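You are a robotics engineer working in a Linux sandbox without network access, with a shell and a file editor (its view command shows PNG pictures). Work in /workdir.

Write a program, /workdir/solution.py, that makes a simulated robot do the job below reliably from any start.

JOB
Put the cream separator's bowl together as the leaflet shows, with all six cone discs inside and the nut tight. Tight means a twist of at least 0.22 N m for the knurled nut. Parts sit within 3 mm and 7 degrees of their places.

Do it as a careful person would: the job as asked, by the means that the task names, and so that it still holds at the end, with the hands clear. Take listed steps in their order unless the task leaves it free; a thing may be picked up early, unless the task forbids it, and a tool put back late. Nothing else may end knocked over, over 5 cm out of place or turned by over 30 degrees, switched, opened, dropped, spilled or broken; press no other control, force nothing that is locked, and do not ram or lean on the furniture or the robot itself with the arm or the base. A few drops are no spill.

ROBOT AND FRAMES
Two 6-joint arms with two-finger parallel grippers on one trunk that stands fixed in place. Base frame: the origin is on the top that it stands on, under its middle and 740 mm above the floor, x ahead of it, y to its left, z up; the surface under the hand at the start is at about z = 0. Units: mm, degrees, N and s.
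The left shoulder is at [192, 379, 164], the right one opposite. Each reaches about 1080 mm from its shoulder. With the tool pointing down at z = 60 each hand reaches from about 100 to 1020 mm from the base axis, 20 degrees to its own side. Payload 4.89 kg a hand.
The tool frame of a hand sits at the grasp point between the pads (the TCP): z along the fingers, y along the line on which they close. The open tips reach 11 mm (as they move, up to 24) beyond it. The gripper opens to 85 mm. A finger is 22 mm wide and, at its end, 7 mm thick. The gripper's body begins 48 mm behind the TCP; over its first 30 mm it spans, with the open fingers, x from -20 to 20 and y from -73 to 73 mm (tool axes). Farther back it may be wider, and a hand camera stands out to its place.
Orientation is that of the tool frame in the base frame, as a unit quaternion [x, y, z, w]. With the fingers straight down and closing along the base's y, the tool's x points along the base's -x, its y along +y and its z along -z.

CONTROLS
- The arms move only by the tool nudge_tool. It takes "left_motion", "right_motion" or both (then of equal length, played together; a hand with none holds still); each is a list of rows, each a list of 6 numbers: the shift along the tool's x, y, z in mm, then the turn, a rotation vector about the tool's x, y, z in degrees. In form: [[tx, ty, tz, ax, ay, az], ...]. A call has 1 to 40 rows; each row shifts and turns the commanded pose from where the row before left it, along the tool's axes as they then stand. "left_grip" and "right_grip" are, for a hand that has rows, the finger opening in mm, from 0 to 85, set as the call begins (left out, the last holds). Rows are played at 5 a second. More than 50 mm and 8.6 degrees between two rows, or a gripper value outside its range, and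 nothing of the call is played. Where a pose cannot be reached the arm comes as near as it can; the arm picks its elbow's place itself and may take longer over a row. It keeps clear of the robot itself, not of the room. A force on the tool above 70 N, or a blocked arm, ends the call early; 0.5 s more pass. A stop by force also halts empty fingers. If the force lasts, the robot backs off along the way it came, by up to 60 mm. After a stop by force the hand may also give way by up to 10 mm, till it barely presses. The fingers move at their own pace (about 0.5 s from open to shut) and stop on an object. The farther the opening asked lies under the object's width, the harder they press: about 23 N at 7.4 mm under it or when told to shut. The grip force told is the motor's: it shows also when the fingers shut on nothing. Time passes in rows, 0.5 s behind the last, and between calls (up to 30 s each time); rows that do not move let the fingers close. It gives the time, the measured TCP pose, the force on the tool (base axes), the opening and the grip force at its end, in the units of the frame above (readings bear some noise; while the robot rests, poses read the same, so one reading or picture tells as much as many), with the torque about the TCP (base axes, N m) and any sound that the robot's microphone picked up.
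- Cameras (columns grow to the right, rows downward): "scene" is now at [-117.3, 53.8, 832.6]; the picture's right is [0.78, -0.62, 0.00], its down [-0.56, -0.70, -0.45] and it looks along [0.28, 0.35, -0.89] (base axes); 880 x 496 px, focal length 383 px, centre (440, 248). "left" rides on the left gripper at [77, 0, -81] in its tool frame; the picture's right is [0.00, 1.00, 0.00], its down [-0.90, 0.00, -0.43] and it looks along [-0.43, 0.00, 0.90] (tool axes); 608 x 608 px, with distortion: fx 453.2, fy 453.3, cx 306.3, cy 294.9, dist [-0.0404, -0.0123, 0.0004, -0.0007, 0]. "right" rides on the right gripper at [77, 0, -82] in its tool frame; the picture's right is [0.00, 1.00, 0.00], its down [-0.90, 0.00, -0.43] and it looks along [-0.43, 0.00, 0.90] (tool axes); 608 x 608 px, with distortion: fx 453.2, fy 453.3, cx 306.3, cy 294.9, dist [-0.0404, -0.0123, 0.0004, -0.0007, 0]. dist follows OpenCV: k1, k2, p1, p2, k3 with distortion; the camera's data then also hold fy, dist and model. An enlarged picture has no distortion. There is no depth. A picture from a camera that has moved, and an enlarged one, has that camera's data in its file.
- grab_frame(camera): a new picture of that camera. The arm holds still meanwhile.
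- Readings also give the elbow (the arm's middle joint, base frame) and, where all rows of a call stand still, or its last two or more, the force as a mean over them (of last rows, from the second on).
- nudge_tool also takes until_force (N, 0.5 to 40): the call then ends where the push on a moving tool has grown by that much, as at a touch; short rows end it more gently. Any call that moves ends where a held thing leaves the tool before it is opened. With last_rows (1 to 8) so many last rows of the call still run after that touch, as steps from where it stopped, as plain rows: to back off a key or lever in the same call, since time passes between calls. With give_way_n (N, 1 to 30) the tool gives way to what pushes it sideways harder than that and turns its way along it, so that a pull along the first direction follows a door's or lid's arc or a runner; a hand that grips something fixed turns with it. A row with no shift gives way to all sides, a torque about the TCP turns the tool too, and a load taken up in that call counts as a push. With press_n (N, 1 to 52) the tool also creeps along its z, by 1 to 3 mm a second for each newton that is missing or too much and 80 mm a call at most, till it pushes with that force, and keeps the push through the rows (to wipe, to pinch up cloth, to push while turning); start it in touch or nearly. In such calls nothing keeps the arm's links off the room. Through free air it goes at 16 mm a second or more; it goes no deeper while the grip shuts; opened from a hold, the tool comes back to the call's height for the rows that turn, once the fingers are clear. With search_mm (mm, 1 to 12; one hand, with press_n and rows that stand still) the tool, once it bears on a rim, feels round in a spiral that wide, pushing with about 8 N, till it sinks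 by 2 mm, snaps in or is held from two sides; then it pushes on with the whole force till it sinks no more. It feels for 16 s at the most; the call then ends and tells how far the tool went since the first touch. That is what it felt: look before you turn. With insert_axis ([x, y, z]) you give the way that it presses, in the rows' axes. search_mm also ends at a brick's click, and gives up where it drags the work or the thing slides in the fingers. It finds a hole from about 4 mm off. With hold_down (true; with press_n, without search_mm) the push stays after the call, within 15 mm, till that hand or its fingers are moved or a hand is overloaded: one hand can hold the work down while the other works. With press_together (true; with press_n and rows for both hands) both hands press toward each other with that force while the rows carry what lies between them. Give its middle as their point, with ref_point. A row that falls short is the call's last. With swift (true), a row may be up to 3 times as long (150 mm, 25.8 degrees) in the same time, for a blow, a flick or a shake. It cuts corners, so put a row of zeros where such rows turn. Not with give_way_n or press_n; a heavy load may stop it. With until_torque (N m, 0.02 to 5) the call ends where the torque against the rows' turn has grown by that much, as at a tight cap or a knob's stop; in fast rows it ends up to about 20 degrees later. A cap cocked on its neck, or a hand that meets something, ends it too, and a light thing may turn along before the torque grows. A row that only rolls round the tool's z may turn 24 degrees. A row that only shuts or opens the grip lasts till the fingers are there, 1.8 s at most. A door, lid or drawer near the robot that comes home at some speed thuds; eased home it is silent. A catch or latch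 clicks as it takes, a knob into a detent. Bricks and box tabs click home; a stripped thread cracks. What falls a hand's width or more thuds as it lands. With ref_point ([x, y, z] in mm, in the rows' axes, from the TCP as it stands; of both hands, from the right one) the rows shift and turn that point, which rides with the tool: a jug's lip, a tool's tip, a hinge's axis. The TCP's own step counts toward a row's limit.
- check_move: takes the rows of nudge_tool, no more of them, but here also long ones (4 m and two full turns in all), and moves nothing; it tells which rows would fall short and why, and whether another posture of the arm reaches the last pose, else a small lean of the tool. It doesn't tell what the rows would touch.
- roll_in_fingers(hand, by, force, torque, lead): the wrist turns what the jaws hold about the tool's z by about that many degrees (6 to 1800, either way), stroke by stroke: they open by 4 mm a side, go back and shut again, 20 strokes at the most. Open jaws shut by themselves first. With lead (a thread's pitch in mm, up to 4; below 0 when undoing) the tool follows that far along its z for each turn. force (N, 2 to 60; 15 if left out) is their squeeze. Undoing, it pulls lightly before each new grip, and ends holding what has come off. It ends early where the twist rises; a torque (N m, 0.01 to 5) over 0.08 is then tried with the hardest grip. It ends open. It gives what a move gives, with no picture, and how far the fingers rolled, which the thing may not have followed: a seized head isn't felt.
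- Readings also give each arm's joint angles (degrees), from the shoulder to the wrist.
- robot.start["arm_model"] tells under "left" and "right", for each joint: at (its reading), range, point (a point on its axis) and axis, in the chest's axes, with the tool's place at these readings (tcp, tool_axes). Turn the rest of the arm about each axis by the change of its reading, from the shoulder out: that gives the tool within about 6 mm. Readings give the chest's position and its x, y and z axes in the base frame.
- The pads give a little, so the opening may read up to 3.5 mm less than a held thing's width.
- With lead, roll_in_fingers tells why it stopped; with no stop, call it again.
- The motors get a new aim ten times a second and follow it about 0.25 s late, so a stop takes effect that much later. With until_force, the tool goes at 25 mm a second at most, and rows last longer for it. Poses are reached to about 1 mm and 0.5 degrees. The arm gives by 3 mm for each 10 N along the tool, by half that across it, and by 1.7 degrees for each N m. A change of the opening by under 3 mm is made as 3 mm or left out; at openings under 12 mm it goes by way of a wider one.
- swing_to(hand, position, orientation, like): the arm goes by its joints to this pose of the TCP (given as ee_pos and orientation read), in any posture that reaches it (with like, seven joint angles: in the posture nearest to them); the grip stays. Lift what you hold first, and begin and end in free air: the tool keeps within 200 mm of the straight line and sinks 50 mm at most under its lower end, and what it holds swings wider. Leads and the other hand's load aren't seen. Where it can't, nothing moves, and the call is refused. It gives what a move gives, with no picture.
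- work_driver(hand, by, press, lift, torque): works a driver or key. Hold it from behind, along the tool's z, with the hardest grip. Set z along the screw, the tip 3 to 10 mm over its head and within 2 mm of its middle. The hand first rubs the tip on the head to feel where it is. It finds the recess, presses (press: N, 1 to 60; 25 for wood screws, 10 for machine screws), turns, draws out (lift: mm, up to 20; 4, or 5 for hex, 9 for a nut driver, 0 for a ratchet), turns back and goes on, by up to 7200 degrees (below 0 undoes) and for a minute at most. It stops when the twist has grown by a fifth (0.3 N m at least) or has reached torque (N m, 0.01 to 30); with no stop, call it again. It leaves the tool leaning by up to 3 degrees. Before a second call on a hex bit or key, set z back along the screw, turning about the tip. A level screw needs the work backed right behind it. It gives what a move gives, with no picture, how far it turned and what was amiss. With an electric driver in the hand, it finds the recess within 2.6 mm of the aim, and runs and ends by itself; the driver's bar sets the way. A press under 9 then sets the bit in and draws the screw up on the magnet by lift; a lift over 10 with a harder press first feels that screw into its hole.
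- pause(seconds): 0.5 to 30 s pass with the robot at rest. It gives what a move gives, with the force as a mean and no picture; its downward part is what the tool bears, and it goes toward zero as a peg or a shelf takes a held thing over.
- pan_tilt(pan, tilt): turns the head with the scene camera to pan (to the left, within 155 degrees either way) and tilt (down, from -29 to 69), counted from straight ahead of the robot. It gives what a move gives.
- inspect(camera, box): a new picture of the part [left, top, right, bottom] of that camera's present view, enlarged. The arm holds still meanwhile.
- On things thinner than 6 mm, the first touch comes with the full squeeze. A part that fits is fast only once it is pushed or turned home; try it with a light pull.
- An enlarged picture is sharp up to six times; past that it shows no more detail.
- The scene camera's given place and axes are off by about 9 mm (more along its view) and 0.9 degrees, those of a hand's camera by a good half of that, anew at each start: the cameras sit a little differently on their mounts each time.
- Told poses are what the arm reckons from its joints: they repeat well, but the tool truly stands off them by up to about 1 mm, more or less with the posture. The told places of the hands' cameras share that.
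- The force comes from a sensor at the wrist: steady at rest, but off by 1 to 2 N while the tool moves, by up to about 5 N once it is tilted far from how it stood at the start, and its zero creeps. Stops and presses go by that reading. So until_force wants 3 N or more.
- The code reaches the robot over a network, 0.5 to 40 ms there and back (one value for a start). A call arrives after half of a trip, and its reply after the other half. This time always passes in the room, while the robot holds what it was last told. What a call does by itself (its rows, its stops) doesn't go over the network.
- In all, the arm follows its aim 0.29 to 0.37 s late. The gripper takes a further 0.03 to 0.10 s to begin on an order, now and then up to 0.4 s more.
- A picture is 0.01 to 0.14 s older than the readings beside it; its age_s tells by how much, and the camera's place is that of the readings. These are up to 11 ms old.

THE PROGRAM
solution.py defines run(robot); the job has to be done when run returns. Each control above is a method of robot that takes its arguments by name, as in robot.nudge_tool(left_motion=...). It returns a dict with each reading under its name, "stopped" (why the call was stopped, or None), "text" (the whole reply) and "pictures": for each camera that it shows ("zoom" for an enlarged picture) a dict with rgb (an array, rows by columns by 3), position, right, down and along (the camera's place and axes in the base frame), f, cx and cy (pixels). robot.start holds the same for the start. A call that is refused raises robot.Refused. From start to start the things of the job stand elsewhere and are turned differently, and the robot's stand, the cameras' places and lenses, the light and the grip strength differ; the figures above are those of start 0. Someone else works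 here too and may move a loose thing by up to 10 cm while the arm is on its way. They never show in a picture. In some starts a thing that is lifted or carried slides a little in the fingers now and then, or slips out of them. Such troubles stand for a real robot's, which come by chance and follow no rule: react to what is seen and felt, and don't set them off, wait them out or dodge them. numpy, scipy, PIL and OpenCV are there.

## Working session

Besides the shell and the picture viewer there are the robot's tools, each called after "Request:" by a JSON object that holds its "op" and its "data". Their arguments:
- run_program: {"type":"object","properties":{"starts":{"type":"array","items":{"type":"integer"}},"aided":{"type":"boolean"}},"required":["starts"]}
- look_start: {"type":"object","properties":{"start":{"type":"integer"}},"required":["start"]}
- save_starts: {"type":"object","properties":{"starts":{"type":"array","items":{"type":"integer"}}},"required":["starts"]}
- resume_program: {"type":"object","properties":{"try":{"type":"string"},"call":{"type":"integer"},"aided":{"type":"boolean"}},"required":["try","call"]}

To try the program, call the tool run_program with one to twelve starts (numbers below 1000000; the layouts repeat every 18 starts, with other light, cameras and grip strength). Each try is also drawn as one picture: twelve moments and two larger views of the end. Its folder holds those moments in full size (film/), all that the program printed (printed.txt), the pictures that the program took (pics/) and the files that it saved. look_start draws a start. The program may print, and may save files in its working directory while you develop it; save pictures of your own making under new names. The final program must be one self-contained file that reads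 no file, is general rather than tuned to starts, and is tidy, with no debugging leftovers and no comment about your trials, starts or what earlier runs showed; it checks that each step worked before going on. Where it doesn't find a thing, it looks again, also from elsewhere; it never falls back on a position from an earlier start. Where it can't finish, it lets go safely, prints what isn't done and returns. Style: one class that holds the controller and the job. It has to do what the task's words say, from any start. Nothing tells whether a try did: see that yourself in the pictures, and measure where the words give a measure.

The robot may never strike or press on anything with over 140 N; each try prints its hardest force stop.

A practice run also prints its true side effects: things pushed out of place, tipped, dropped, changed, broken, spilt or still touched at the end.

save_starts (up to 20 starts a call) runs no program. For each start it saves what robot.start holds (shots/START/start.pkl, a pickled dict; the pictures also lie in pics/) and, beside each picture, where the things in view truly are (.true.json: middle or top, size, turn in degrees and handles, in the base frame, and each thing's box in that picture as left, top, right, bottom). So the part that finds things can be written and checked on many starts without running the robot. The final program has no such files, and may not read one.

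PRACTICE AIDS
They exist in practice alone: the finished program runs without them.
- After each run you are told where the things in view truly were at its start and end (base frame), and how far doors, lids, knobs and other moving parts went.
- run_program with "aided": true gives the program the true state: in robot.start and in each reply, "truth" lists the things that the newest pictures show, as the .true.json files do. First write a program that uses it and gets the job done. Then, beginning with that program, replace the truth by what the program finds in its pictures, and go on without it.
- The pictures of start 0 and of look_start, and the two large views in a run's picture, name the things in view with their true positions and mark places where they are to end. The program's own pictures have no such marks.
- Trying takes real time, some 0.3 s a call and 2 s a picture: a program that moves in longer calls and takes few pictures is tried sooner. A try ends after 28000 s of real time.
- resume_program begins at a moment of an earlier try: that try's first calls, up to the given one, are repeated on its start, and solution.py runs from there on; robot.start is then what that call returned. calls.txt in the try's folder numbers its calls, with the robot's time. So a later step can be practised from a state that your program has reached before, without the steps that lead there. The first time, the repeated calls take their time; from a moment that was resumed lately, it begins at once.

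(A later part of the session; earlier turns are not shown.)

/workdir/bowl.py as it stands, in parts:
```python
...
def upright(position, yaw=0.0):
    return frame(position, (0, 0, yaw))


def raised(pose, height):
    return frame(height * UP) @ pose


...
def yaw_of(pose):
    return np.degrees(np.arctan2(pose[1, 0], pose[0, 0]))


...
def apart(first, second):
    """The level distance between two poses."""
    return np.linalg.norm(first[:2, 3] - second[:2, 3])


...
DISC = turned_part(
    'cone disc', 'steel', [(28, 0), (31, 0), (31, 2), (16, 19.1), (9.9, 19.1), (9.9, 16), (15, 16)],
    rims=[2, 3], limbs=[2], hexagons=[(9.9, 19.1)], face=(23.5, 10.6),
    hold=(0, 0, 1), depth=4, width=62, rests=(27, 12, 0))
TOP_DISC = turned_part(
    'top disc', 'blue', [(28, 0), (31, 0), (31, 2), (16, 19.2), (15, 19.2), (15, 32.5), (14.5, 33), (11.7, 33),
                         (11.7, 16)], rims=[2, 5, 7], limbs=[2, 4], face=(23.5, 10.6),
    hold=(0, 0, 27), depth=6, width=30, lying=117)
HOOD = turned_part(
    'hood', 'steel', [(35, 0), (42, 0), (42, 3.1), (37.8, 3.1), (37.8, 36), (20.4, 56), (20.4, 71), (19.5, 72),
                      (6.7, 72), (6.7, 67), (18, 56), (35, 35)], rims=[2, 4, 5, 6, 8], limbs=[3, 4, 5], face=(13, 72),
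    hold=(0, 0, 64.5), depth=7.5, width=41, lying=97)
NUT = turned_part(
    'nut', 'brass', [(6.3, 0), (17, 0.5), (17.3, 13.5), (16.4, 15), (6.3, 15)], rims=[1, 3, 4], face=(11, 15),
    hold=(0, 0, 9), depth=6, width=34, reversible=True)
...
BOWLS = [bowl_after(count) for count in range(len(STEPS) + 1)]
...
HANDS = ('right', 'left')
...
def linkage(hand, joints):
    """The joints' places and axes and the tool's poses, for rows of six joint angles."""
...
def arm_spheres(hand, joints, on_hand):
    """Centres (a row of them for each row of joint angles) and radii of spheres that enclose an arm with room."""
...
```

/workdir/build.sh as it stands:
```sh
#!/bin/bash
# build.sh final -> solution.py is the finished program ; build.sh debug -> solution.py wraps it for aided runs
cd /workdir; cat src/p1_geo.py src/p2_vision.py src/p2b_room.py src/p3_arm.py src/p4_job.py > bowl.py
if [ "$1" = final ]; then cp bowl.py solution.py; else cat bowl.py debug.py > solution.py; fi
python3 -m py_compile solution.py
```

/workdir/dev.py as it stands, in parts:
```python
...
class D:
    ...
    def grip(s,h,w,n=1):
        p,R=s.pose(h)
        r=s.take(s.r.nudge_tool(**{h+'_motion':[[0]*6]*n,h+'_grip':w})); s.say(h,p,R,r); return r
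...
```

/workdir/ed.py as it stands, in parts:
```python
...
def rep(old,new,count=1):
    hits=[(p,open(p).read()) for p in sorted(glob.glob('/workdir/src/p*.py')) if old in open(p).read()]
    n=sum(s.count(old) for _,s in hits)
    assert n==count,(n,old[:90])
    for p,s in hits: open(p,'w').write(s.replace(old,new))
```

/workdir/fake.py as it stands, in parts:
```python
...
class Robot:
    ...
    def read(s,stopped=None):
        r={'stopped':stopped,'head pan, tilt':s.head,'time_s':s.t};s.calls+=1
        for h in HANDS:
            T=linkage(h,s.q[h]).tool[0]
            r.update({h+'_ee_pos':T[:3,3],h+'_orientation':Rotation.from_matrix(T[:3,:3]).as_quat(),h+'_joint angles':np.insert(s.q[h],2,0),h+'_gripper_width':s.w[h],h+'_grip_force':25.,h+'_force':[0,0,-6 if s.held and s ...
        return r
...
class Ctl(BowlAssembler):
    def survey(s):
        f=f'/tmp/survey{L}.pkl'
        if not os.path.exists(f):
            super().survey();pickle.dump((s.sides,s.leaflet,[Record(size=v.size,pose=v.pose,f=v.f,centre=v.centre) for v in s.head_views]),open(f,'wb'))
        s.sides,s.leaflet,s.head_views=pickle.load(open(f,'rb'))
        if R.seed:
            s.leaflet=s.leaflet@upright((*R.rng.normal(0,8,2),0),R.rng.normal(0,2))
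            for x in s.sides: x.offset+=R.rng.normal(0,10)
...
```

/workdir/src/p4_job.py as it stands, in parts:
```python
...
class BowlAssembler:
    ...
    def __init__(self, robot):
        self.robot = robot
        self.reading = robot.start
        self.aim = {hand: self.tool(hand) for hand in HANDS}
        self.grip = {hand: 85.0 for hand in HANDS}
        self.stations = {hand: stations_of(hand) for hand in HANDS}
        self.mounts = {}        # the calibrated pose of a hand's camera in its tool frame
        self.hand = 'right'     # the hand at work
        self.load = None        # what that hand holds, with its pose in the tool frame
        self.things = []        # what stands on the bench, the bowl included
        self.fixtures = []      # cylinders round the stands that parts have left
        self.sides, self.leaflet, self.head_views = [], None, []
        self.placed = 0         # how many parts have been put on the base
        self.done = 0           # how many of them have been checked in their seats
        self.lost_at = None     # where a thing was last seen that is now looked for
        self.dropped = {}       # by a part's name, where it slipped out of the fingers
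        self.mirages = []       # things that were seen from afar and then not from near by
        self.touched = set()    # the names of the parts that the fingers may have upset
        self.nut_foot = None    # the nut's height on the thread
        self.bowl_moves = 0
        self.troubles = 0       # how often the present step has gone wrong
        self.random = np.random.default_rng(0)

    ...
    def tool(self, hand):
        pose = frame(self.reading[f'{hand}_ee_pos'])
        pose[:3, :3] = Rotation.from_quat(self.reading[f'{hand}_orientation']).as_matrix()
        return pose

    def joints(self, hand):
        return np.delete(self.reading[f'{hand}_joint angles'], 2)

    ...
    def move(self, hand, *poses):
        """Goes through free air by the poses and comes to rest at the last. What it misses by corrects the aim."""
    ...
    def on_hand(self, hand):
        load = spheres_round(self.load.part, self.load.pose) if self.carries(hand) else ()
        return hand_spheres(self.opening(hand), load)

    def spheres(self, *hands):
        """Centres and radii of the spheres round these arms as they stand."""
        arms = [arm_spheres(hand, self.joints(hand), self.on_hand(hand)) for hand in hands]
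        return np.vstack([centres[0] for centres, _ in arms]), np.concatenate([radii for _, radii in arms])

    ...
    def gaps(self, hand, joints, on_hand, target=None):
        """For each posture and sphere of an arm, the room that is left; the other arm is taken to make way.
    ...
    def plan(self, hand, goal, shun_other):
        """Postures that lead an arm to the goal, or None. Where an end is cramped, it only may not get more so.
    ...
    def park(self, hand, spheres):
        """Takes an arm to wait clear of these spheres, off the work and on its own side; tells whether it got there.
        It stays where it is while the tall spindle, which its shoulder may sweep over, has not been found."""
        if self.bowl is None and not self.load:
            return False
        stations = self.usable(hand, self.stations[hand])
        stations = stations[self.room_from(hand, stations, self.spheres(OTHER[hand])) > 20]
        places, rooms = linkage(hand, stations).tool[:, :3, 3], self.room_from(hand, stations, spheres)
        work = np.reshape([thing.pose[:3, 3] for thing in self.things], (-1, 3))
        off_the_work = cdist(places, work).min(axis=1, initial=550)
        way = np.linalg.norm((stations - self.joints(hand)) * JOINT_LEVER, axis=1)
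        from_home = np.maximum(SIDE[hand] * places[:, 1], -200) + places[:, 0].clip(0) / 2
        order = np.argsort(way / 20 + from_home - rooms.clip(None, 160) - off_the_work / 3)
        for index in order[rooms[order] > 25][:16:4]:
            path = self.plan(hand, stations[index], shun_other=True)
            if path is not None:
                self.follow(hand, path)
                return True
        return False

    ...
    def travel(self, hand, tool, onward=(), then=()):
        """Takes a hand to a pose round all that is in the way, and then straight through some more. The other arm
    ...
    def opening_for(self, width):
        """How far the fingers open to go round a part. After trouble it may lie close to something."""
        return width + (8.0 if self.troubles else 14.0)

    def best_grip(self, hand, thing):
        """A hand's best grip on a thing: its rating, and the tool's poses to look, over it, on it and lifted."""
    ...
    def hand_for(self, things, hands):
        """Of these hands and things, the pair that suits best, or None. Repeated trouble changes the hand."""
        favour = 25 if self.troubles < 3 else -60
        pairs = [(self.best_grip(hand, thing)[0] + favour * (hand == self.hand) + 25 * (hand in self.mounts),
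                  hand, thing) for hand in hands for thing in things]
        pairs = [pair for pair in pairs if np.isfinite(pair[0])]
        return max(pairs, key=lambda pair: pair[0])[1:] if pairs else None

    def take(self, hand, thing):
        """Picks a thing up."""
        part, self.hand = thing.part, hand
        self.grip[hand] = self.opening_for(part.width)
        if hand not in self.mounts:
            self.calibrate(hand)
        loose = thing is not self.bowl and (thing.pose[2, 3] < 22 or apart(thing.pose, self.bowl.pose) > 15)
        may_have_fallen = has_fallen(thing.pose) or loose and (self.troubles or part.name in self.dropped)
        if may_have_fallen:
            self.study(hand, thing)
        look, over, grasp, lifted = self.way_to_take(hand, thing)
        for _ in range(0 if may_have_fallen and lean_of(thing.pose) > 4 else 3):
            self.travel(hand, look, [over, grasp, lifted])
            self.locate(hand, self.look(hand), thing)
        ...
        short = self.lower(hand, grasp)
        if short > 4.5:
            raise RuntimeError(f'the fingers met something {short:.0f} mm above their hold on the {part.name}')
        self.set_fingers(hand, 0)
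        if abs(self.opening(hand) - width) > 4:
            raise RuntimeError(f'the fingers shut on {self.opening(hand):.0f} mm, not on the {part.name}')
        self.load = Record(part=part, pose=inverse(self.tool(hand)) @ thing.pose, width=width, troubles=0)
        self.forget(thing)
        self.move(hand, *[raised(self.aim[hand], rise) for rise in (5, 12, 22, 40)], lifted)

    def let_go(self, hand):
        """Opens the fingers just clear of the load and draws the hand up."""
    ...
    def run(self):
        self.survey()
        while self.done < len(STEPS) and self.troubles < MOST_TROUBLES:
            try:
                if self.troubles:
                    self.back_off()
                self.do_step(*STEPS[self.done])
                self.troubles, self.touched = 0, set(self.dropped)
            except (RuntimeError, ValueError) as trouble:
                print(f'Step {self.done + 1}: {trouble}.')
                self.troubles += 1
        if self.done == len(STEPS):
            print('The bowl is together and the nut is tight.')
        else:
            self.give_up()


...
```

```bash
cd /workdir && cat fake.py && cat allfake.sh fsum.sh
```

```text
"""kinematic stand-in for the simulator: tests planning only. usage: fake.py seed layout..."""
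import sys,pickle,glob,os,time,traceback
os.environ['OMP_NUM_THREADS']=os.environ['OPENBLAS_NUM_THREADS']='1'
exec(compile(''.join(open(f'/workdir/src/{f}.py').read() for f in ('p1_geo','p2_vision','p2b_room','p3_arm','p4_job')),'bowl','exec'))
np.set_printoptions(precision=0,suppress=True,linewidth=200)
TN={'separator bowl base':BASE,'sealing ring':RING,'disc carrier':CARRIER,'cone disc':DISC,'top disc':TOP_DISC,'bowl hood':HOOD,'knurled nut':NUT}
DATA={int(f.split('start')[1].split('/')[0])%18:f for f in glob.glob('/workdir/runs/01[78]_*/data.pkl')}
V=os.environ.get('V')
def settle(part,pose,lean=None,az=None):
    m=middle_of(part,pose)
    if lean is None:
        l=lean_of(pose);lean=(0 if l<70 else 180) if part is DISC else 0 if l<62 else 180 if l>part.lying+24 else part.lying;az=np.degrees(np.arctan2(pose[1,2],pose[0,2]))+90
    if lean==0: return upright((*m[:2],0),yaw_of(pose))
    p=frame(m,lean*heading(az))@frame(-part.height/2*UP);return raised(p,-heights_of(part,p)[0])
def seen_as(o): return turned_over(o.part,o.pose) if o.part.reversible and o.pose[2,2]<-.01 else o.pose.copy()
class Robot:
    class Refused(Exception): pass
    def __init__(s,layout,seed):
        s.d=pickle.load(open(DATA[layout],'rb'));s.rng=np.random.default_rng(seed*100+layout);st=s.d['start'];s.seed=seed
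        tr=dict(enumerate(pickle.load(open('/workdir/layouts.pkl','rb'))[layout]))
        s.obj=[Record(part=TN[t['name']],pose=upright((*t['centre'][:2],TN[t['name']].rests[0]),t['yaw'] if TN[t['name']].hexagons else 0)) for t in tr.values() if t['name'] in TN]
        assert len(s.obj)==12,len(s.obj)
        s.base=next(o for o in s.obj if o.part is BASE);s.on=[]
        s.q={h:np.delete(st[h+'_joint angles'],2) for h in HANDS};s.w={h:85. for h in HANDS};s.held=None;s.head=(0,0);s.t=0;s.calls=0
        s.cmd={h:linkage(h,s.q[h]).tool[0] for h in HANDS};s.start=s.read();s.turned=0;s.events=[];s.moves=list(s.rng.uniform(10,500,2 if seed else 0))
    def read(s,stopped=None):
        r={'stopped':stopped,'head pan, tilt':s.head,'time_s':s.t};s.calls+=1
        for h in HANDS:
            T=linkage(h,s.q[h]).tool[0]
            r.update({h+'_ee_pos':T[:3,3],h+'_orientation':Rotation.from_matrix(T[:3,:3]).as_quat(),h+'_joint angles':np.insert(s.q[h],2,0),h+'_gripper_width':s.w[h],h+'_grip_force':25.,h+'_force':[0,0,-6 if s.held and s.held[1].part is NUT else 0],h+'_wrist_torque':[0,0,.4*(s.w[h]<40)]})
        return r
    def someone(s):
        if not s.moves or s.t<min(s.moves): return
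        tools=[linkage(h,s.q[h]).tool[0] for h in HANDS]
        loose=[o for o in s.obj if all(o is not x for x in s.on) and o.part not in(DISC,RING) and all(np.linalg.norm(t[:3,3]-o.pose[:3,3])>230 for t in tools)]
        loose+=[o for o in loose if o is s.base]*2
        if not loose: return
        s.moves.remove(min(s.moves));o=loose[s.rng.integers(len(loose))];c=s.ctl
        for _ in range(100):
            p=o.pose[:3,3]+s.rng.uniform(50,100)*heading(s.rng.uniform(0,360))
            cyl=[k for x in s.obj if x is not o and all(x is not y for y in s.on) for k in cylinders_round(x.part,x.pose)]+c.fixtures+MAST_FOOT+COLUMN['left']+COLUMN['right']
            if gap_to_cylinders(p[None],cyl)[0]>o.part.radius+12 and gap_to_leaflet(p[None],c.leaflet)[0]>o.part.radius+12 and c.on_bench(p[None],60)[0]:
                d=frame(p-o.pose[:3,3]);s.events.append(f'{o.part.name}{o.pose[:2,3]}->{p[:2]}@{c.done}')
                for x in [o]+(s.on if o is s.base else []): x.pose=d@x.pose
                return
    def pan_tilt(s,pan,tilt): s.head=(pan,tilt);s.t+=1;return s.read()
    def wide(s): return s.d['wide'][HEAD_POSES.index(s.head)]
    def grab_frame(s,camera): return {**s.read(),'pictures':{'scene':s.wide()}}
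    def inspect(s,camera,box):
        s.t+=1
        if camera=='scene': w=s.wide();p={**w,'rgb':None,'size':np.array([box[2]-box[0],box[3]-box[1]]),'cx':w['cx']-box[0],'cy':w['cy']-box[1],'head':True}
        else: p=dict(rgb=None,size=np.array([608,608]),f=453.,cx=304,cy=304,head=False,hand=camera)
        return {**s.read(),'pictures':{'zoom':p}}
    def swing_to(s,hand,position,orientation,like):
        s.q[hand]=np.delete(like,2);s.cmd[hand]=linkage(hand,s.q[hand]).tool[0];s.t+=1.1;s.carry(hand);s.clash();return s.read()
    def clash(s):
        (a,ra),(b,rb)=[arm_spheres(h,s.q[h],hand_spheres(s.w[h])) for h in HANDS]
        g=(cdist(a[0],b[0])-ra[:,None]-rb).min()
        if g<-5 and not any(e.startswith('ARMS') for e in s.events[-1:]): s.events.append(f'ARMS{g:.0f}@{s.ctl.done}')
    def carry(s,h):
        if s.held and s.held[0]==h:
            new=s.cmd[h]@s.held[2]
            if s.held[1] is s.base:
                for x in s.on: x.pose=new@inverse(s.base.pose)@x.pose
            s.held[1].pose=new
    def nudge_tool(s,**a):
        h='left' if 'left_motion' in a else 'right';g=a[h+'_grip'];T=s.cmd[h];s.t+=.5+.2*len(a[h+'_motion']);s.someone()
        if g==0 and s.w[h]>0 and not(s.held and s.held[0]==h):
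            near=[o for o in s.obj if all(o is not x for x in s.on[:10]) and apart(o.pose,T)<(50 if o.part is RING else 22+55*has_fallen(o.pose)) and T[2,3]<heights_of(o.part,o.pose)[1]+30]
            o=max(near,key=lambda o:o.pose[2,3]) if near else None
            s.w[h]=width_at(o.part,tilt_of(inverse(o.pose)@T)) if o else 0.
            if o and all(o is not x for x in s.on): s.held=(h,o,inverse(T)@o.pose)
        elif g>0:
            s.w[h]=g
            if s.held and s.held[0]==h:
                o=s.held[1];s.held=None
                if o is not s.base and apart(o.pose,s.base.pose)<3: o.pose=upright((*s.base.pose[:2,3],STEPS[len(s.on)][1]+10*(o.part is NUT)),yaw_of(o.pose));s.on.append(o)
                else: o.pose=settle(o.part,o.pose)
        for row in a[h+'_motion']:
            row=np.array(row);assert np.linalg.norm(row[:3])<=50 and np.linalg.norm(row[3:])<=24
            T=T@frame(row[:3],row[3:]);stop=None
            if s.held and s.held[0]==h and 'until_force' in a:
                o=s.held[1];p=T@s.held[2]
                floor=(THREAD_TOP if o.part is NUT and p[2,2]>0 else STEPS[len(s.on)][1]) if o is not s.base and apart(p,s.base.pose)<3 else 0
                low=heights_of(o.part,p)[0]
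                if low<floor: T=raised(T,floor-low);stop='touch'
            if s.held and 'press_n' in a and s.held[1].pose[2,2]<0: T=raised(T,91-heights_of(NUT,T@s.held[2])[0])
            if 'until_torque' in a:
                s.turned+=row[5];s.on[-1].pose[2,3]=max(91,101-s.turned/180)
                if s.turned>1800: stop='torque'
            q=joints_for(h,T)
            if not np.isfinite(q).all(): s.events.append('UNREACHABLE');stop='short';break
            q[5]=s.q[h][5]+wrap(q[5]-s.q[h][5]);q[3]=s.q[h][3]+wrap(q[3]-s.q[h][3])
            if abs(q-s.q[h]).max()>40: s.events.append(f'JUMP{s.q[h]}{q}')
            if abs(q[5])>172: s.events.append(f'SPIN{q}')
            s.q[h]=q;s.cmd[h]=T;s.carry(h);s.clash()
            if stop: break
        if V: print('   ',h[0],len(a[h+'_motion']),s.cmd[h][:3,3],s.q[h],s.w[h])
        return s.read(stop)
real_make_view=make_view
def make_view(p,pose=None,tool=None,opening=None,depth_errors=(0,)):
    if p['rgb'] is not None: return real_make_view(p)
    if pose is None: pose=np.eye(4);pose[:3]=np.c_[p['right'],p['down'],p['along'],p['position']]
    return Record(depth_errors=(0,),size=p['size'],pose=pose,f=p['f'],centre=np.array([p['cx'],p['cy']]),tool=tool,opening=opening,head=p['head'],hand=p.get('hand'))
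def real(part):
    if any(part is b for b in BOWLS) or part.name=='base': return [R.base]
    return [o for o in R.obj if o.part.name==part.name]
def visible(view,part,pose,share=.6):
    pts=apply(pose,part.radius*heading(np.arange(0,360,30)))
    ok=in_sight(view,pts,[]) & ~R.ctl.hidden(view.pose[:3,3],pts+10*UP,HANDS if view.head else [OTHER[view.hand]])
    return ok.mean()>share and not(part is BOWLS[0] and not view.head and apply(inverse(view.pose),pose[:3,3])[2]>440)
def detect(view,parts):
    out=[]
    for part in parts:
        for o in real(part):
            ext=np.vstack([part.radius*heading(np.arange(0,360,45)),part.height*UP])
            if all(o is not x for x in R.on) and o.pose[2,3]<30 and lean_of(seen_as(o))<5 and in_picture(view,apply(o.pose,ext)).all() and visible(view,part,o.pose):
                out.append(Record(part=part,pose=frame(R.err if view.head else (0,0,0))@seen_as(o),score=.8+.1*(not view.head)))
    return out
def fit(view,part,guess,spread,others=(),pivot=None):
    o=min(real(part),key=lambda o:np.linalg.norm(o.pose[:3,3]-guess[:3,3]))
    p=same(o,guess)
    return (p,.9) if apart(p,guess)<spread[0]+4 else (guess,.2)
def same(o,guess): return turned_over(o.part,o.pose) if o.part.reversible and o.pose[:3,2]@guess[:3,2]<0 else o.pose.copy()
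def likeness(view,part,pose,others=()):
    o=min(real(part),key=lambda o:np.linalg.norm(o.pose[:3,3]-pose[:3,3]))
    return .9 if np.linalg.norm(same(o,pose)[:3,3]-pose[:3,3])<1 and visible(view,part,pose,.35) else .1
def has_colour(*a): return True
def refine(views,part,pose,free,others=(),reaches=None): return pose,.9
def places_of(view,part): return [middle_of(part,o.pose) for o in real(part) if all(o is not x for x in R.on) and visible(view,part,o.pose)]
def agreement(view,part,pose): return likeness(view,part,pose)
def best_of(views,part,poses):
    p=max(poses,key=lambda p:likeness(views[-1],part,p)+likeness(views[0],part,p));return p,max(likeness(v,part,p) for v in views)
def fit_any_way(view,part,place):
    o=min(real(part),key=lambda o:np.linalg.norm(o.pose[:3,3]-place))
    return Record(part=part,pose=seen_as(o) if np.linalg.norm((middle_of(part,o.pose)-place)[:2])<30 else frame(place),score=.8)
class Ctl(BowlAssembler):
    def survey(s):
        f=f'/tmp/survey{L}.pkl'
        if not os.path.exists(f):
            super().survey();pickle.dump((s.sides,s.leaflet,[Record(size=v.size,pose=v.pose,f=v.f,centre=v.centre) for v in s.head_views]),open(f,'wb'))
        s.sides,s.leaflet,s.head_views=pickle.load(open(f,'rb'))
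        if R.seed:
            s.leaflet=s.leaflet@upright((*R.rng.normal(0,8,2),0),R.rng.normal(0,2))
            for x in s.sides: x.offset+=R.rng.normal(0,10)
    def follow(s,h,corners,ending=()):
        if s.carries(h):
            z=max((linkage(h,postures_between(a,b)).tool@s.load.pose)[:,2,3].max() for a,b in zip(corners,corners[1:]))
            if z>175: s.log.append(f'^{z:.0f}')
        super().follow(h,corners,ending)
    fell=()
    def thread_on(s,h,foot):
        o=R.held[1];part=o.part
        if not os.environ.get('DROP') or (part is DISC)!=(os.environ['DROP']=='2') or part.name in s.fell or part is DISC and R.rng.random()<.6 and s.done<7: return super().thread_on(h,foot)
        s.fell+=(part.name,);rng=R.rng;share=rng.random()
        cyl=[k for x in R.obj if x is not o and all(x is not y for y in R.on) for k in cylinders_round(x.part,x.pose)+stand_under(x.part,x.pose)]+s.fixtures+BODY
        lean=0 if part is RING else 180 if part is DISC else rng.choice([part.lying,part.lying,180] if part in(NUT,TOP_DISC) else [part.lying,0])
        while True:
            p=(share*o.pose[:3,3]+(1-share)*R.base.pose[:3,3]+rng.normal(0,55,3))*[1,1,0];r=np.hypot(part.radius,part.height/2*(lean>0))
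            if gap_to_cylinders(p[None],cyl)[0]>r and gap_to_leaflet(p[None],s.leaflet)[0]>r+5 and s.on_bench(p[None],30)[0]: break
        o.pose=settle(part,upright(p),lean,rng.uniform(0,360));R.held=None;R.w[h]=0.;s.log.append(f'DROP{p[:2]}{lean}')
        s.set_fingers(h,0)
    def take(s,h,t):
        t.part is DISC and t.pose[2,3]>22 and os.environ.get('DROP') or s.log.append(h[0].upper()+':'+t.part.name.split()[0][:4]);V and print('TAKE',h,t.part.name,t.pose[:3,3]);super().take(h,t)
    def put_down(s,h,sites): a=s.tool(h);super().put_down(h,sites);s.log.append(f'->{s.things[-1].pose[:2,3]}{lean_of(s.things[-1].pose):.0f}')
    def plan(s,h,g,shun_other):
        p=super().plan(h,g,shun_other)
        if V: print('PLAN',h,shun_other,s.joints(h),g,None if p is None else len(p))
        return p
    def look_from_elsewhere(s,*a): s.log.append('?');return super().look_from_elsewhere(*a)
if __name__=='__main__':
  seed=int(sys.argv[1])
  for L in (map(int,sys.argv[2:]) if sys.argv[2:] else range(18)):
    R=Robot(L,seed);R.err=np.r_[R.rng.normal(0,9,2),0];c=R.ctl=Ctl(R);c.log=[];t0=time.time()
    try: c.run()
    except Exception: traceback.print_exc()
    print(f'== L{L} seed{seed} done {c.done} sim {R.t:.0f} calls {R.calls} cpu {time.time()-t0:.0f}',' '.join(c.log),R.events,flush=True)
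#!/bin/bash
cd /workdir; (for s in "$@"; do python3 fake.py $s 0 1 2 3 4 5 6 7 8; done > /tmp/f0.txt 2>&1 & for s in "$@"; do python3 fake.py $s 9 10 11 12 13 14 15 16 17; done > /tmp/f1.txt 2>&1; wait); cat /tmp/f0.txt /tmp/f1.txt | grep -v "^The bowl is\|^Not done\|slipped out of" | uniq -c | sed 's/^ *//; s/cone/c/g' | cut -c1-700
#!/bin/bash
cat /tmp/f0.txt /tmp/f1.txt | grep -v "^The bowl is\|^Not done\|slipped out of\|nut slid over" | uniq -c | sed -E 's/^ *//; s/->\[[^]]*\]/>/g; s/DROP\[[^]]*\]/!/g; s/([LR]):[a-z]+ ?/\1/g; s/ seed[0-9]+//; s/ calls [0-9]+//' | cut -c1-260
```

```bash
cd /workdir && cat > t457.py <<'E'
import sys;sys.argv=['x','0']
import fake
from fake import *
fake.L=457%18;R=fake.R=Robot(fake.L,0);R.err=np.zeros(3);c=R.ctl=Ctl(R);c.log=[]
c.survey()
R.q['right']=np.array([49,-28,134,102,104,106.]);R.q['left']=np.array([112,-30,90,60,90,0.]);R.w={'right':64.,'left':70.}
c.reading=R.read();c.aim={h:c.tool(h) for h in HANDS}
c.placed=c.done=6
c.things=[Record(part=BOWLS[6],pose=upright((282,254,0)),score=2),Record(part=HOOD,pose=upright((134,9,0)),score=2),Record(part=TOP_DISC,pose=upright((113,169,0)),score=2),Record(part=NUT,pose=upright((19,86,0)),score=2),Record(part=DISC,pose=upright((174,-178,0)),score=2)]
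g=c.gaps('right',c.joints('right')[None],c.on_hand('right'))[0];print(g.round())
import time
t0=time.time();sp=c.spheres('left')
centres,radii=arm_spheres('left',np.array([[66,17,93,111,90,164.]]),c.on_hand('left'))
print(c.park('right',(centres[0],radii)),time.time()-t0,c.joints('right'))
E
timeout 300 python3 t457.py
```

```text
[ 76.  76.  82. 124. 165. 207. 249. 251. 229. 187. 145. 104.  96.  96.  96.  96. 123. 128. 131. 135. 138. 141. 142. 148. 118. 151. 155. 163. 165. 166. 162. 158. 161. 164. 165. 167. 168. 153. 118.
 138.  79.  62.  99.  64.  61.  72.  88. 106.  64.  61.  72.  88. 123.]Traceback (most recent call last):
  File "/workdir/t457.py", line 14, in <module>
    print(c.park('right',(centres[0],radii)),time.time()-t0,c.joints('right'))
          ~~~~~~^^^^^^^^^^^^^^^^^^^^^^^^^^^^
  File "bowl", line 1184, in park
  File "/workdir/fake.py", line 150, in follow
    super().follow(h,corners,ending)
    ~~~~~~~~~~~~~~^^^^^^^^^^^^^^^^^^
  File "bowl", line 1149, in follow
  File "bowl", line 1002, in move
RuntimeError: the right hand fell short
```

```bash
cd /workdir && sed -i '/^import time/,$d' t457.py && cat >> t457.py <<'E'
R.cmd={h:c.tool(h) for h in HANDS}
print([(s.normal.round(2).tolist(),round(s.offset),s.wall) for s in c.sides]);print(c.leaflet[:3,3],yaw_of(c.leaflet))
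fake.V=1
c.troubles=2
try: c.travel('left',linkage('left',np.array([66,17,93,111,90,164.])).tool[0])
except RuntimeError as e: print(e)
E
timeout 500 python3 t457.py; grep -E '^(NOTE|PLAN)' runs/048_start457/log.txt | head -40 | cut -c1-250
```

```text
[ 76.  76.  82. 124. 165. 207. 249. 251. 229. 187. 145. 104.  96.  96.  96.  96. 123. 128. 131. 135. 138. 141. 142. 148. 118. 151. 155. 163. 165. 166. 162. 158. 161. 164. 165. 167. 168. 153. 118.
 138.  79.  62.  99.  64.  61.  72.  88. 106.  64.  61.  72.  88. 123.]
[([0.71, 0.71, 0.0], 1138, np.True_), ([-0.71, 0.71, 0.0], 325, np.False_), ([-0.71, -0.71, 0.0], 325, np.False_), ([0.71, -0.71, 0.0], 567, np.True_)]
[514.  24.   0.] -122.4947551377809
PLAN left False [112. -30.  90.  60.  90.   0.] [ 66.  17.  93. 111.  90. 164.] 4
PLAN right True [ 49. -28. 134. 102. 104. 106.] [108.  -9.  91.  82.  90.   0.] 5
    r 39 [-200.  -60.  395.] [108.  -9.  91.  82.  90.  -0.] 85.0
PLAN left True [112. -30.  90.  60.  90.   0.] [ 66.  17.  93. 111.  90. 164.] 3
    l 35 [ 180. -180.  196.] [ 66.  17.  93. 111.  90. 164.] 85.0
NOTE top(110,170,0)0.95 seal(245,120,14)0.89 hood(130,7,0)0.87 base(281,255,0)0.79 missing ['disc carrier', 'cone disc', 'nut']
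NOTE top(110,170,0)0.95 seal(245,120,14)0.89 hood(130,7,0)0.87 nut(13,88,0)0.79 base(281,255,0)0.79 missing ['disc carrier', 'cone disc']
NOTE top(110,170,0)0.95 seal(245,120,14)0.89 hood(130,7,0)0.87 cone(419,469,27)0.84 cone(490,539,27)0.82 cone(417,328,27)0.81 nut(13,88,0)0.79 base(281,255,0)0.79 cone(558,468,27)0.78 cone(488,398,27)0.77 cone(348,398,27)0.76 missing ['disc carrier']
NOTE top(110,170,0)0.95 seal(245,120,14)0.89 hood(130,7,0)0.87 cone(419,469,27)0.84 cone(490,539,27)0.82 cone(417,328,27)0.81 base(281,255,0)0.79 nut(13,88,0)0.79 cone(558,468,27)0.78 cone(488,398,27)0.77 cone(348,398,27)0.76 missing ['disc carrier']
NOTE top(110,170,0)0.95 cone(410,454,27)0.92 seal(245,120,14)0.89 cone(477,521,27)0.89 hood(130,7,0)0.87 base(281,263,0)0.83 cone(477,388,27)0.81 cone(343,388,27)0.81 nut(13,88,0)0.79 cone(558,468,27)0.78 cone(410,321,27)0.71 disc(162,343,0)0.69 miss
PLAN left True [[-38, -20, 109, 89, 90, 156], [64, -12, 30, 18, 90, 0]] 0.0s
PLAN right False [[46, 11, 136, 189, 73, 162], [45, 10, 124, 155, 50, 121], [46, 1, 115, 115, 90, 141], [77, 26, 100, 138, 134, -107], [84, 31, 91, 123, 135, -91]] 1.6s
PLAN right False [[55, 48, 51, 99, 90, -123], [51, 18, 89, 107, 90, -1], [58, 32, 92, 36, 112, -1], [58, 36, 94, 42, 112, -1]] 5.1s
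NOTE base(282,255,0)2.00 top(113,169,0)1.00 cone(481,382,27)1.00 cone(345,382,27)1.00 hood(135,12,0)0.93 cone(419,449,27)0.83 nut(14,88,0)0.82 cone(488,516,27)0.78 cone(553,446,27)0.75 cone(186,-91,38)0.71 missing []
PLAN right False [[58, 32, 93, 37, 112, -1], [62, 46, 41, 87, 90, 12], [61, 55, 31, 86, 90, 12]] 0.1s
PLAN right True None 7.4s
PLAN right True [[61, 31, 74, 104, 90, -85], [65, -35, 113, 79, 90, 0]] 0.0s
PLAN left False [[-24, -13, 132, 116, 94, -24], [5, -35, 139, 102, 94, -26], [46, 15, 121, 49, 95, 0], [45, 19, 122, 54, 105, -1]] 8.5s
NOTE base(282,253,0)2.00 hood(134,9,0)2.00 top(113,169,0)1.00 cone(483,519,27)1.00 cone(551,450,27)1.00 nut(14,88,0)0.82 cone(193,-85,27)0.62 missing ['cone disc']
NOTE base(282,253,0)2.00 hood(134,9,0)2.00 top(113,169,0)1.00 cone(483,519,27)1.00 cone(551,450,27)1.00 nut(14,88,0)0.82 cone(193,-85,27)0.62 missing ['cone disc']
NOTE base(282,253,0)2.00 hood(134,9,0)2.00 top(113,169,0)1.00 cone(483,519,27)1.00 cone(551,450,27)1.00 nut(14,88,0)0.82 cone(193,-85,27)0.62 missing ['cone disc']
NOTE base(282,253,0)2.00 hood(134,9,0)2.00 top(113,169,0)1.00 cone(483,519,27)1.00 cone(551,450,27)1.00 nut(14,88,0)0.82 cone(193,-85,27)0.62 missing ['cone disc']
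NOTE base(282,253,0)2.00 hood(134,9,0)2.00 top(113,169,0)1.00 cone(483,519,27)1.00 cone(551,450,27)1.00 nut(14,88,0)0.82 cone(168,199,27)0.67 cone(193,-85,27)0.62 missing []
PLAN right True None 2.5s
PLAN right True None 2.5s
PLAN left True [[60, 7, 106, 113, 90, 51], [64, -12, 30, 18, 90, 0]] 0.0s
PLAN right True None 9.5s
PLAN left True [[8, -35, 137, 102, 90, 39], [112, -30, 90, 60, 90, 0]] 0.0s
PLAN right False [[70, -9, 150, 167, 128, 51], [75, 13, 103, 83, 122, 141], [56, 30, 95, 50, 104, -4]] 0.3s
NOTE base(282,254,0)2.00 hood(134,9,0)2.00 cone(200,320,24)2.00 top(113,169,0)1.00 nut(19,86,0)1.00 cone(158,-177,27)0.82 missing []
PLAN left False [[112, -30, 90, 60, 90, 0], [68, -21, 100, 79, 90, -70], [66, 17, 93, 111, 90, -166]] 0.4s
PLAN right True None 9.6s
PLAN right True None 8.1s
PLAN right True None 6.7s
PLAN right True None 10.3s
PLAN left True [[112, -30, 90, 60, 90, 0], [112, -30, 90, 60, 90, 0]] 0.0s
PLAN left False [[112, -30, 90, 60, 90, 0], [80, -30, 90, 60, 90, -123], [66, 17, 93, 111, 90, -166]] 0.1s
PLAN right True None 7.5s
PLAN right True None 7.3s
PLAN right True None 7.5s
PLAN left False [[112, -30, 90, 60, 90, 0], [80, -30, 90, 60, 90, -138], [66, 17, 93, 111, 90, -166]] 0.1s
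PLAN right True None 7.6s
PLAN right True None 7.8s
PLAN right True None 12.5s
PLAN left True [[112, -30, 90, 60, 90, 0], [112, -30, 90, 60, 90, 0]] 0.0s
```

```bash
cd /workdir && ls runs/048_start457 runs/048_start457/film | head -40
```

```text
runs/048_start457:
calls.txt
film
film.png
log.txt
pics
printed.txt
solution.py
views.pkl

runs/048_start457/film:
00_0s.png
01_43s.png
02_73s.png
03_124s.png
04_179s.png
05_272s.png
06_346s.png
07_496s.png
08_695s.png
09_941s.png
10_1058s.png
11_1213s.png
```

```bash
cd /workdir && cat ed.py && python3 - <<'E'
from ed import *
rep('''        order = np.argsort(way / 20 + from_home - rooms.clip(None, 160) - off_the_work / 3)
        for index in order[rooms[order] > 25][:16:4]:
            path = self.plan(hand, stations[index], shun_other=True)
''','''        merits = rooms.clip(None, 160) + off_the_work / 3 - from_home - way / 20
        best, nearest = (order[rooms[order] > 25] for order in (np.argsort(-merits), np.argsort(way)))
        for index in (*best[:12:4], *nearest[:12:4]):
            path = self.plan(hand, stations[index], shun_other=True)
''')
rep('''        """Of these hands and things, the pair that suits best, or None. Repeated trouble changes the hand."""
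        favour = 25 if self.troubles < 3 else -60
        pairs = [(self.best_grip(hand, thing)[0] + favour * (hand == self.hand) + 25 * (hand in self.mounts),
                  hand, thing) for hand in hands for thing in things]
''','''        """Of these hands and things, the pair that suits best, or None. A pair that has failed again and again at
        the same place leaves the turn to others."""
        def failures(hand, thing):
            return sum(other == hand and apart(pose, thing.pose) < 30 for other, pose in self.attempts)

        pairs = [(self.best_grip(hand, thing)[0] + 25 * (hand == self.hand) + 25 * (hand in self.mounts)
                  - 150 * max(failures(hand, thing) - 1, 0), hand, thing) for hand in hands for thing in things]
''')
rep('''        part, self.hand = thing.part, hand
        self.grip[hand] = self.opening_for(part.width)
''','''        part, self.hand = thing.part, hand
        self.attempts.append((hand, thing.pose))
        self.grip[hand] = self.opening_for(part.width)
''')
rep('''        self.nut_foot = None    # the nut's height on the thread
''','''        self.attempts = []      # with which hand and where a thing was to be taken in the present step
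        self.nut_foot = None    # the nut's height on the thread
''')
rep('''                self.troubles, self.touched = 0, set(self.dropped)
''','''                self.troubles, self.touched, self.attempts = 0, set(self.dropped), []
''')
E
grep -n "attempts" src/p4_job.py
```

```text
import glob
def rep(old,new,count=1):
    hits=[(p,open(p).read()) for p in sorted(glob.glob('/workdir/src/p*.py')) if old in open(p).read()]
    n=sum(s.count(old) for _,s in hits)
    assert n==count,(n,old[:90])
    for p,s in hits: open(p,'w').write(s.replace(old,new))
37:        self.attempts = []      # with which hand and where a thing was to be taken in the present step
657:            return sum(other == hand and apart(pose, thing.pose) < 30 for other, pose in self.attempts)
667:        self.attempts.append((hand, thing.pose))
1050:                self.troubles, self.touched, self.attempts = 0, set(self.dropped), []
```

```bash
cd /workdir && python3 - <<'E'
from ed import *
rep('''        """Of these hands and things, the pair that suits best, or None. A pair that has failed again and again at
        the same place leaves the turn to others."""
        def failures(hand, thing):
            return sum(other == hand and apart(pose, thing.pose) < 30 for other, pose in self.attempts)

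        pairs = [(self.best_grip(hand, thing)[0] + 25 * (hand == self.hand) + 25 * (hand in self.mounts)
                  - 150 * max(failures(hand, thing) - 1, 0), hand, thing) for hand in hands for thing in things]
''','''        """Of these hands and things, the pair that suits best, or None. Repeated trouble changes the hand, and a pair
        that has failed more than once leaves the turn to others."""
        def merit(hand, thing):
            misses = sum(other == hand and apart(pose, thing.pose) < 30 for other, pose in self.misses)
            favour = (25 if self.troubles < 3 else -60) * (hand == self.hand) + 25 * (hand in self.mounts)
            return self.best_grip(hand, thing)[0] + favour - 150 * max(misses - 1, 0)

        pairs = [(merit(hand, thing), hand, thing) for hand in hands for thing in things]
''')
rep('''        self.attempts.append((hand, thing.pose))
''','''        self.misses.append((hand, thing.pose))
''')
rep('''        self.move(hand, *[raised(self.aim[hand], rise) for rise in (5, 12, 22, 40)], lifted)
''','''        self.move(hand, *[raised(self.aim[hand], rise) for rise in (5, 12, 22, 40)], lifted)
        self.misses.pop()
''')
rep('''        self.attempts = []      # with which hand and where a thing was to be taken in the present step
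''','''        self.misses = []        # with which hand and where a thing could not be picked up in the present step
''')
rep('''self.touched, self.attempts = 0''','''self.touched, self.misses = 0''')
rep('''        """Picks a thing up."""
''','''        """Picks a thing up. That counts as a miss until the thing is lifted."""
''')
E
nproc; (timeout 560 ./allfake.sh 1 > /tmp/plain.txt; ./fsum.sh)
```

```text
2
1 Step 11: the fingers missed the nut.
1 Step 11: the base is no longer where it was seen.
10 Step 11: the left hand has no room to turn the nut.
1 == L0 done 10 sim 419 cpu 11 ? ? LLLLLLLLLLL? ['base[309. 484.]>@10']
1 The nut was tightened with 0.40 and 0.40 N m.
1 == L1 done 11 sim 419 cpu 56 ? LLLLLLLLLLL['top disc[135. 248.]>@6']
1 The nut was tightened with 0.40 and 0.40 N m.
1 == L2 done 11 sim 402 cpu 12 ? RRRRRRRRRRR['hood[ 323. -244.]>@2']
1 The nut was tightened with 0.40 and 0.40 N m.
1 == L3 done 11 sim 453 cpu 11 ? RRRRRRLLLLL['hood[ 358. -210.]>@3', 'nut[ 81. 104.]>@5']
1 Step 11: the base is no longer where it was seen.
1 The nut was tightened with 0.40 and 0.40 N m.
1 == L4 done 11 sim 507 cpu 18 ? ? ? ? ? R>0 RRRRLLLLLLL['base[220. -20.]>@10']
1 Step 11: the fingers missed the nut.
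1 Step 11: the base is no longer where it was seen.
1 The nut was tightened with 0.40 and 0.40 N m.
1 == L5 done 11 sim 493 cpu 15 ? RRRRLLLLRRR['base[342. 220.]>@10']
1 The nut was tightened with 0.40 and 0.40 N m.
1 == L6 done 11 sim 470 cpu 48 ? ? LRRRLLLLRRR>0 R['disc carrier[191. 380.]>@0']
1 Step 10: the hood is no longer where it was seen.
1 Step 10: the base is no longer where it was seen.
1 The nut was tightened with 0.40 and 0.40 N m.
1 == L7 done 11 sim 580 cpu 31 ? ? RRRRLLLLRR? R>0 ? RR>0 L['hood[135.   9.]>@6', 'base[282. 254.]>@9']
1 The nut was tightened with 0.40 and 0.40 N m.
1 == L8 done 11 sim 504 cpu 19 ? ? ? R>0 RRRRLLLLLLL>0 R['nut[278. 246.]>@9']
1 The nut was tightened with 0.40 and 0.40 N m.
1 == L9 done 11 sim 445 cpu 16 ? LLLLLLLLRRR['nut[101.  49.]>@9']
1 The nut was tightened with 0.40 and 0.40 N m.
1 == L10 done 11 sim 453 cpu 18 ? ? ? ? RRRRRRRRRRR>0 R['nut[ 282. -205.]>@9']
1 The nut was tightened with 0.40 and 0.40 N m.
1 == L11 done 11 sim 436 cpu 13 RRRRLLLLLLR['top disc[133.  76.]>@2', 'nut[164. 225.]>@2']
1 The nut was tightened with 0.40 and 0.40 N m.
1 == L12 done 11 sim 438 cpu 20 RRRRLLLLLLR['top disc[349. 175.]>@1']
1 Step 1: the base is no longer where it was seen.
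1 The nut was tightened with 0.40 and 0.40 N m.
1 == L13 done 11 sim 473 cpu 12 ? RRRRRRLLLLL['base[171. 162.]>@0', 'nut[218. -46.]>@1']
1 The nut was tightened with 0.40 and 0.40 N m.
1 == L14 done 11 sim 438 cpu 113 ? RRRRLLLLRRR['hood[230. -44.]>@1']
1 Step 11: the fingers missed the nut.
1 Step 11: the base is no longer where it was seen.
1 The nut was tightened with 0.40 and 0.40 N m.
1 == L15 done 11 sim 463 cpu 18 ? ? RLLLLLLLLRR['base[324. 227.]>@10']
1 Step 1: the base is no longer where it was seen.
1 The nut was tightened with 0.40 and 0.40 N m.
1 == L16 done 11 sim 519 cpu 21 ? ? ? ? ? ? ? RR>0 RRRLLLLLLR['base[232. 420.]>@0']
1 The nut was tightened with 0.40 and 0.40 N m.
1 == L17 done 11 sim 482 cpu 36 ? ? ? ? ? ? RRR>0 RRRLLLLLL['nut[-26. 105.]>@0']
```

```bash
cd /workdir && cp debug.py old/debug_drops.py && ./build.sh final && awk 'length>120' solution.py; python3 -m pyflakes solution.py 2>/dev/null; rm -rf old/src_049; cp -r src old/src_049; grep -c Dbg solution.py; (DROP=1 nohup nice python3 fake.py 2 > /tmp/drop1.txt 2>&1 &)
```

```text
0
```

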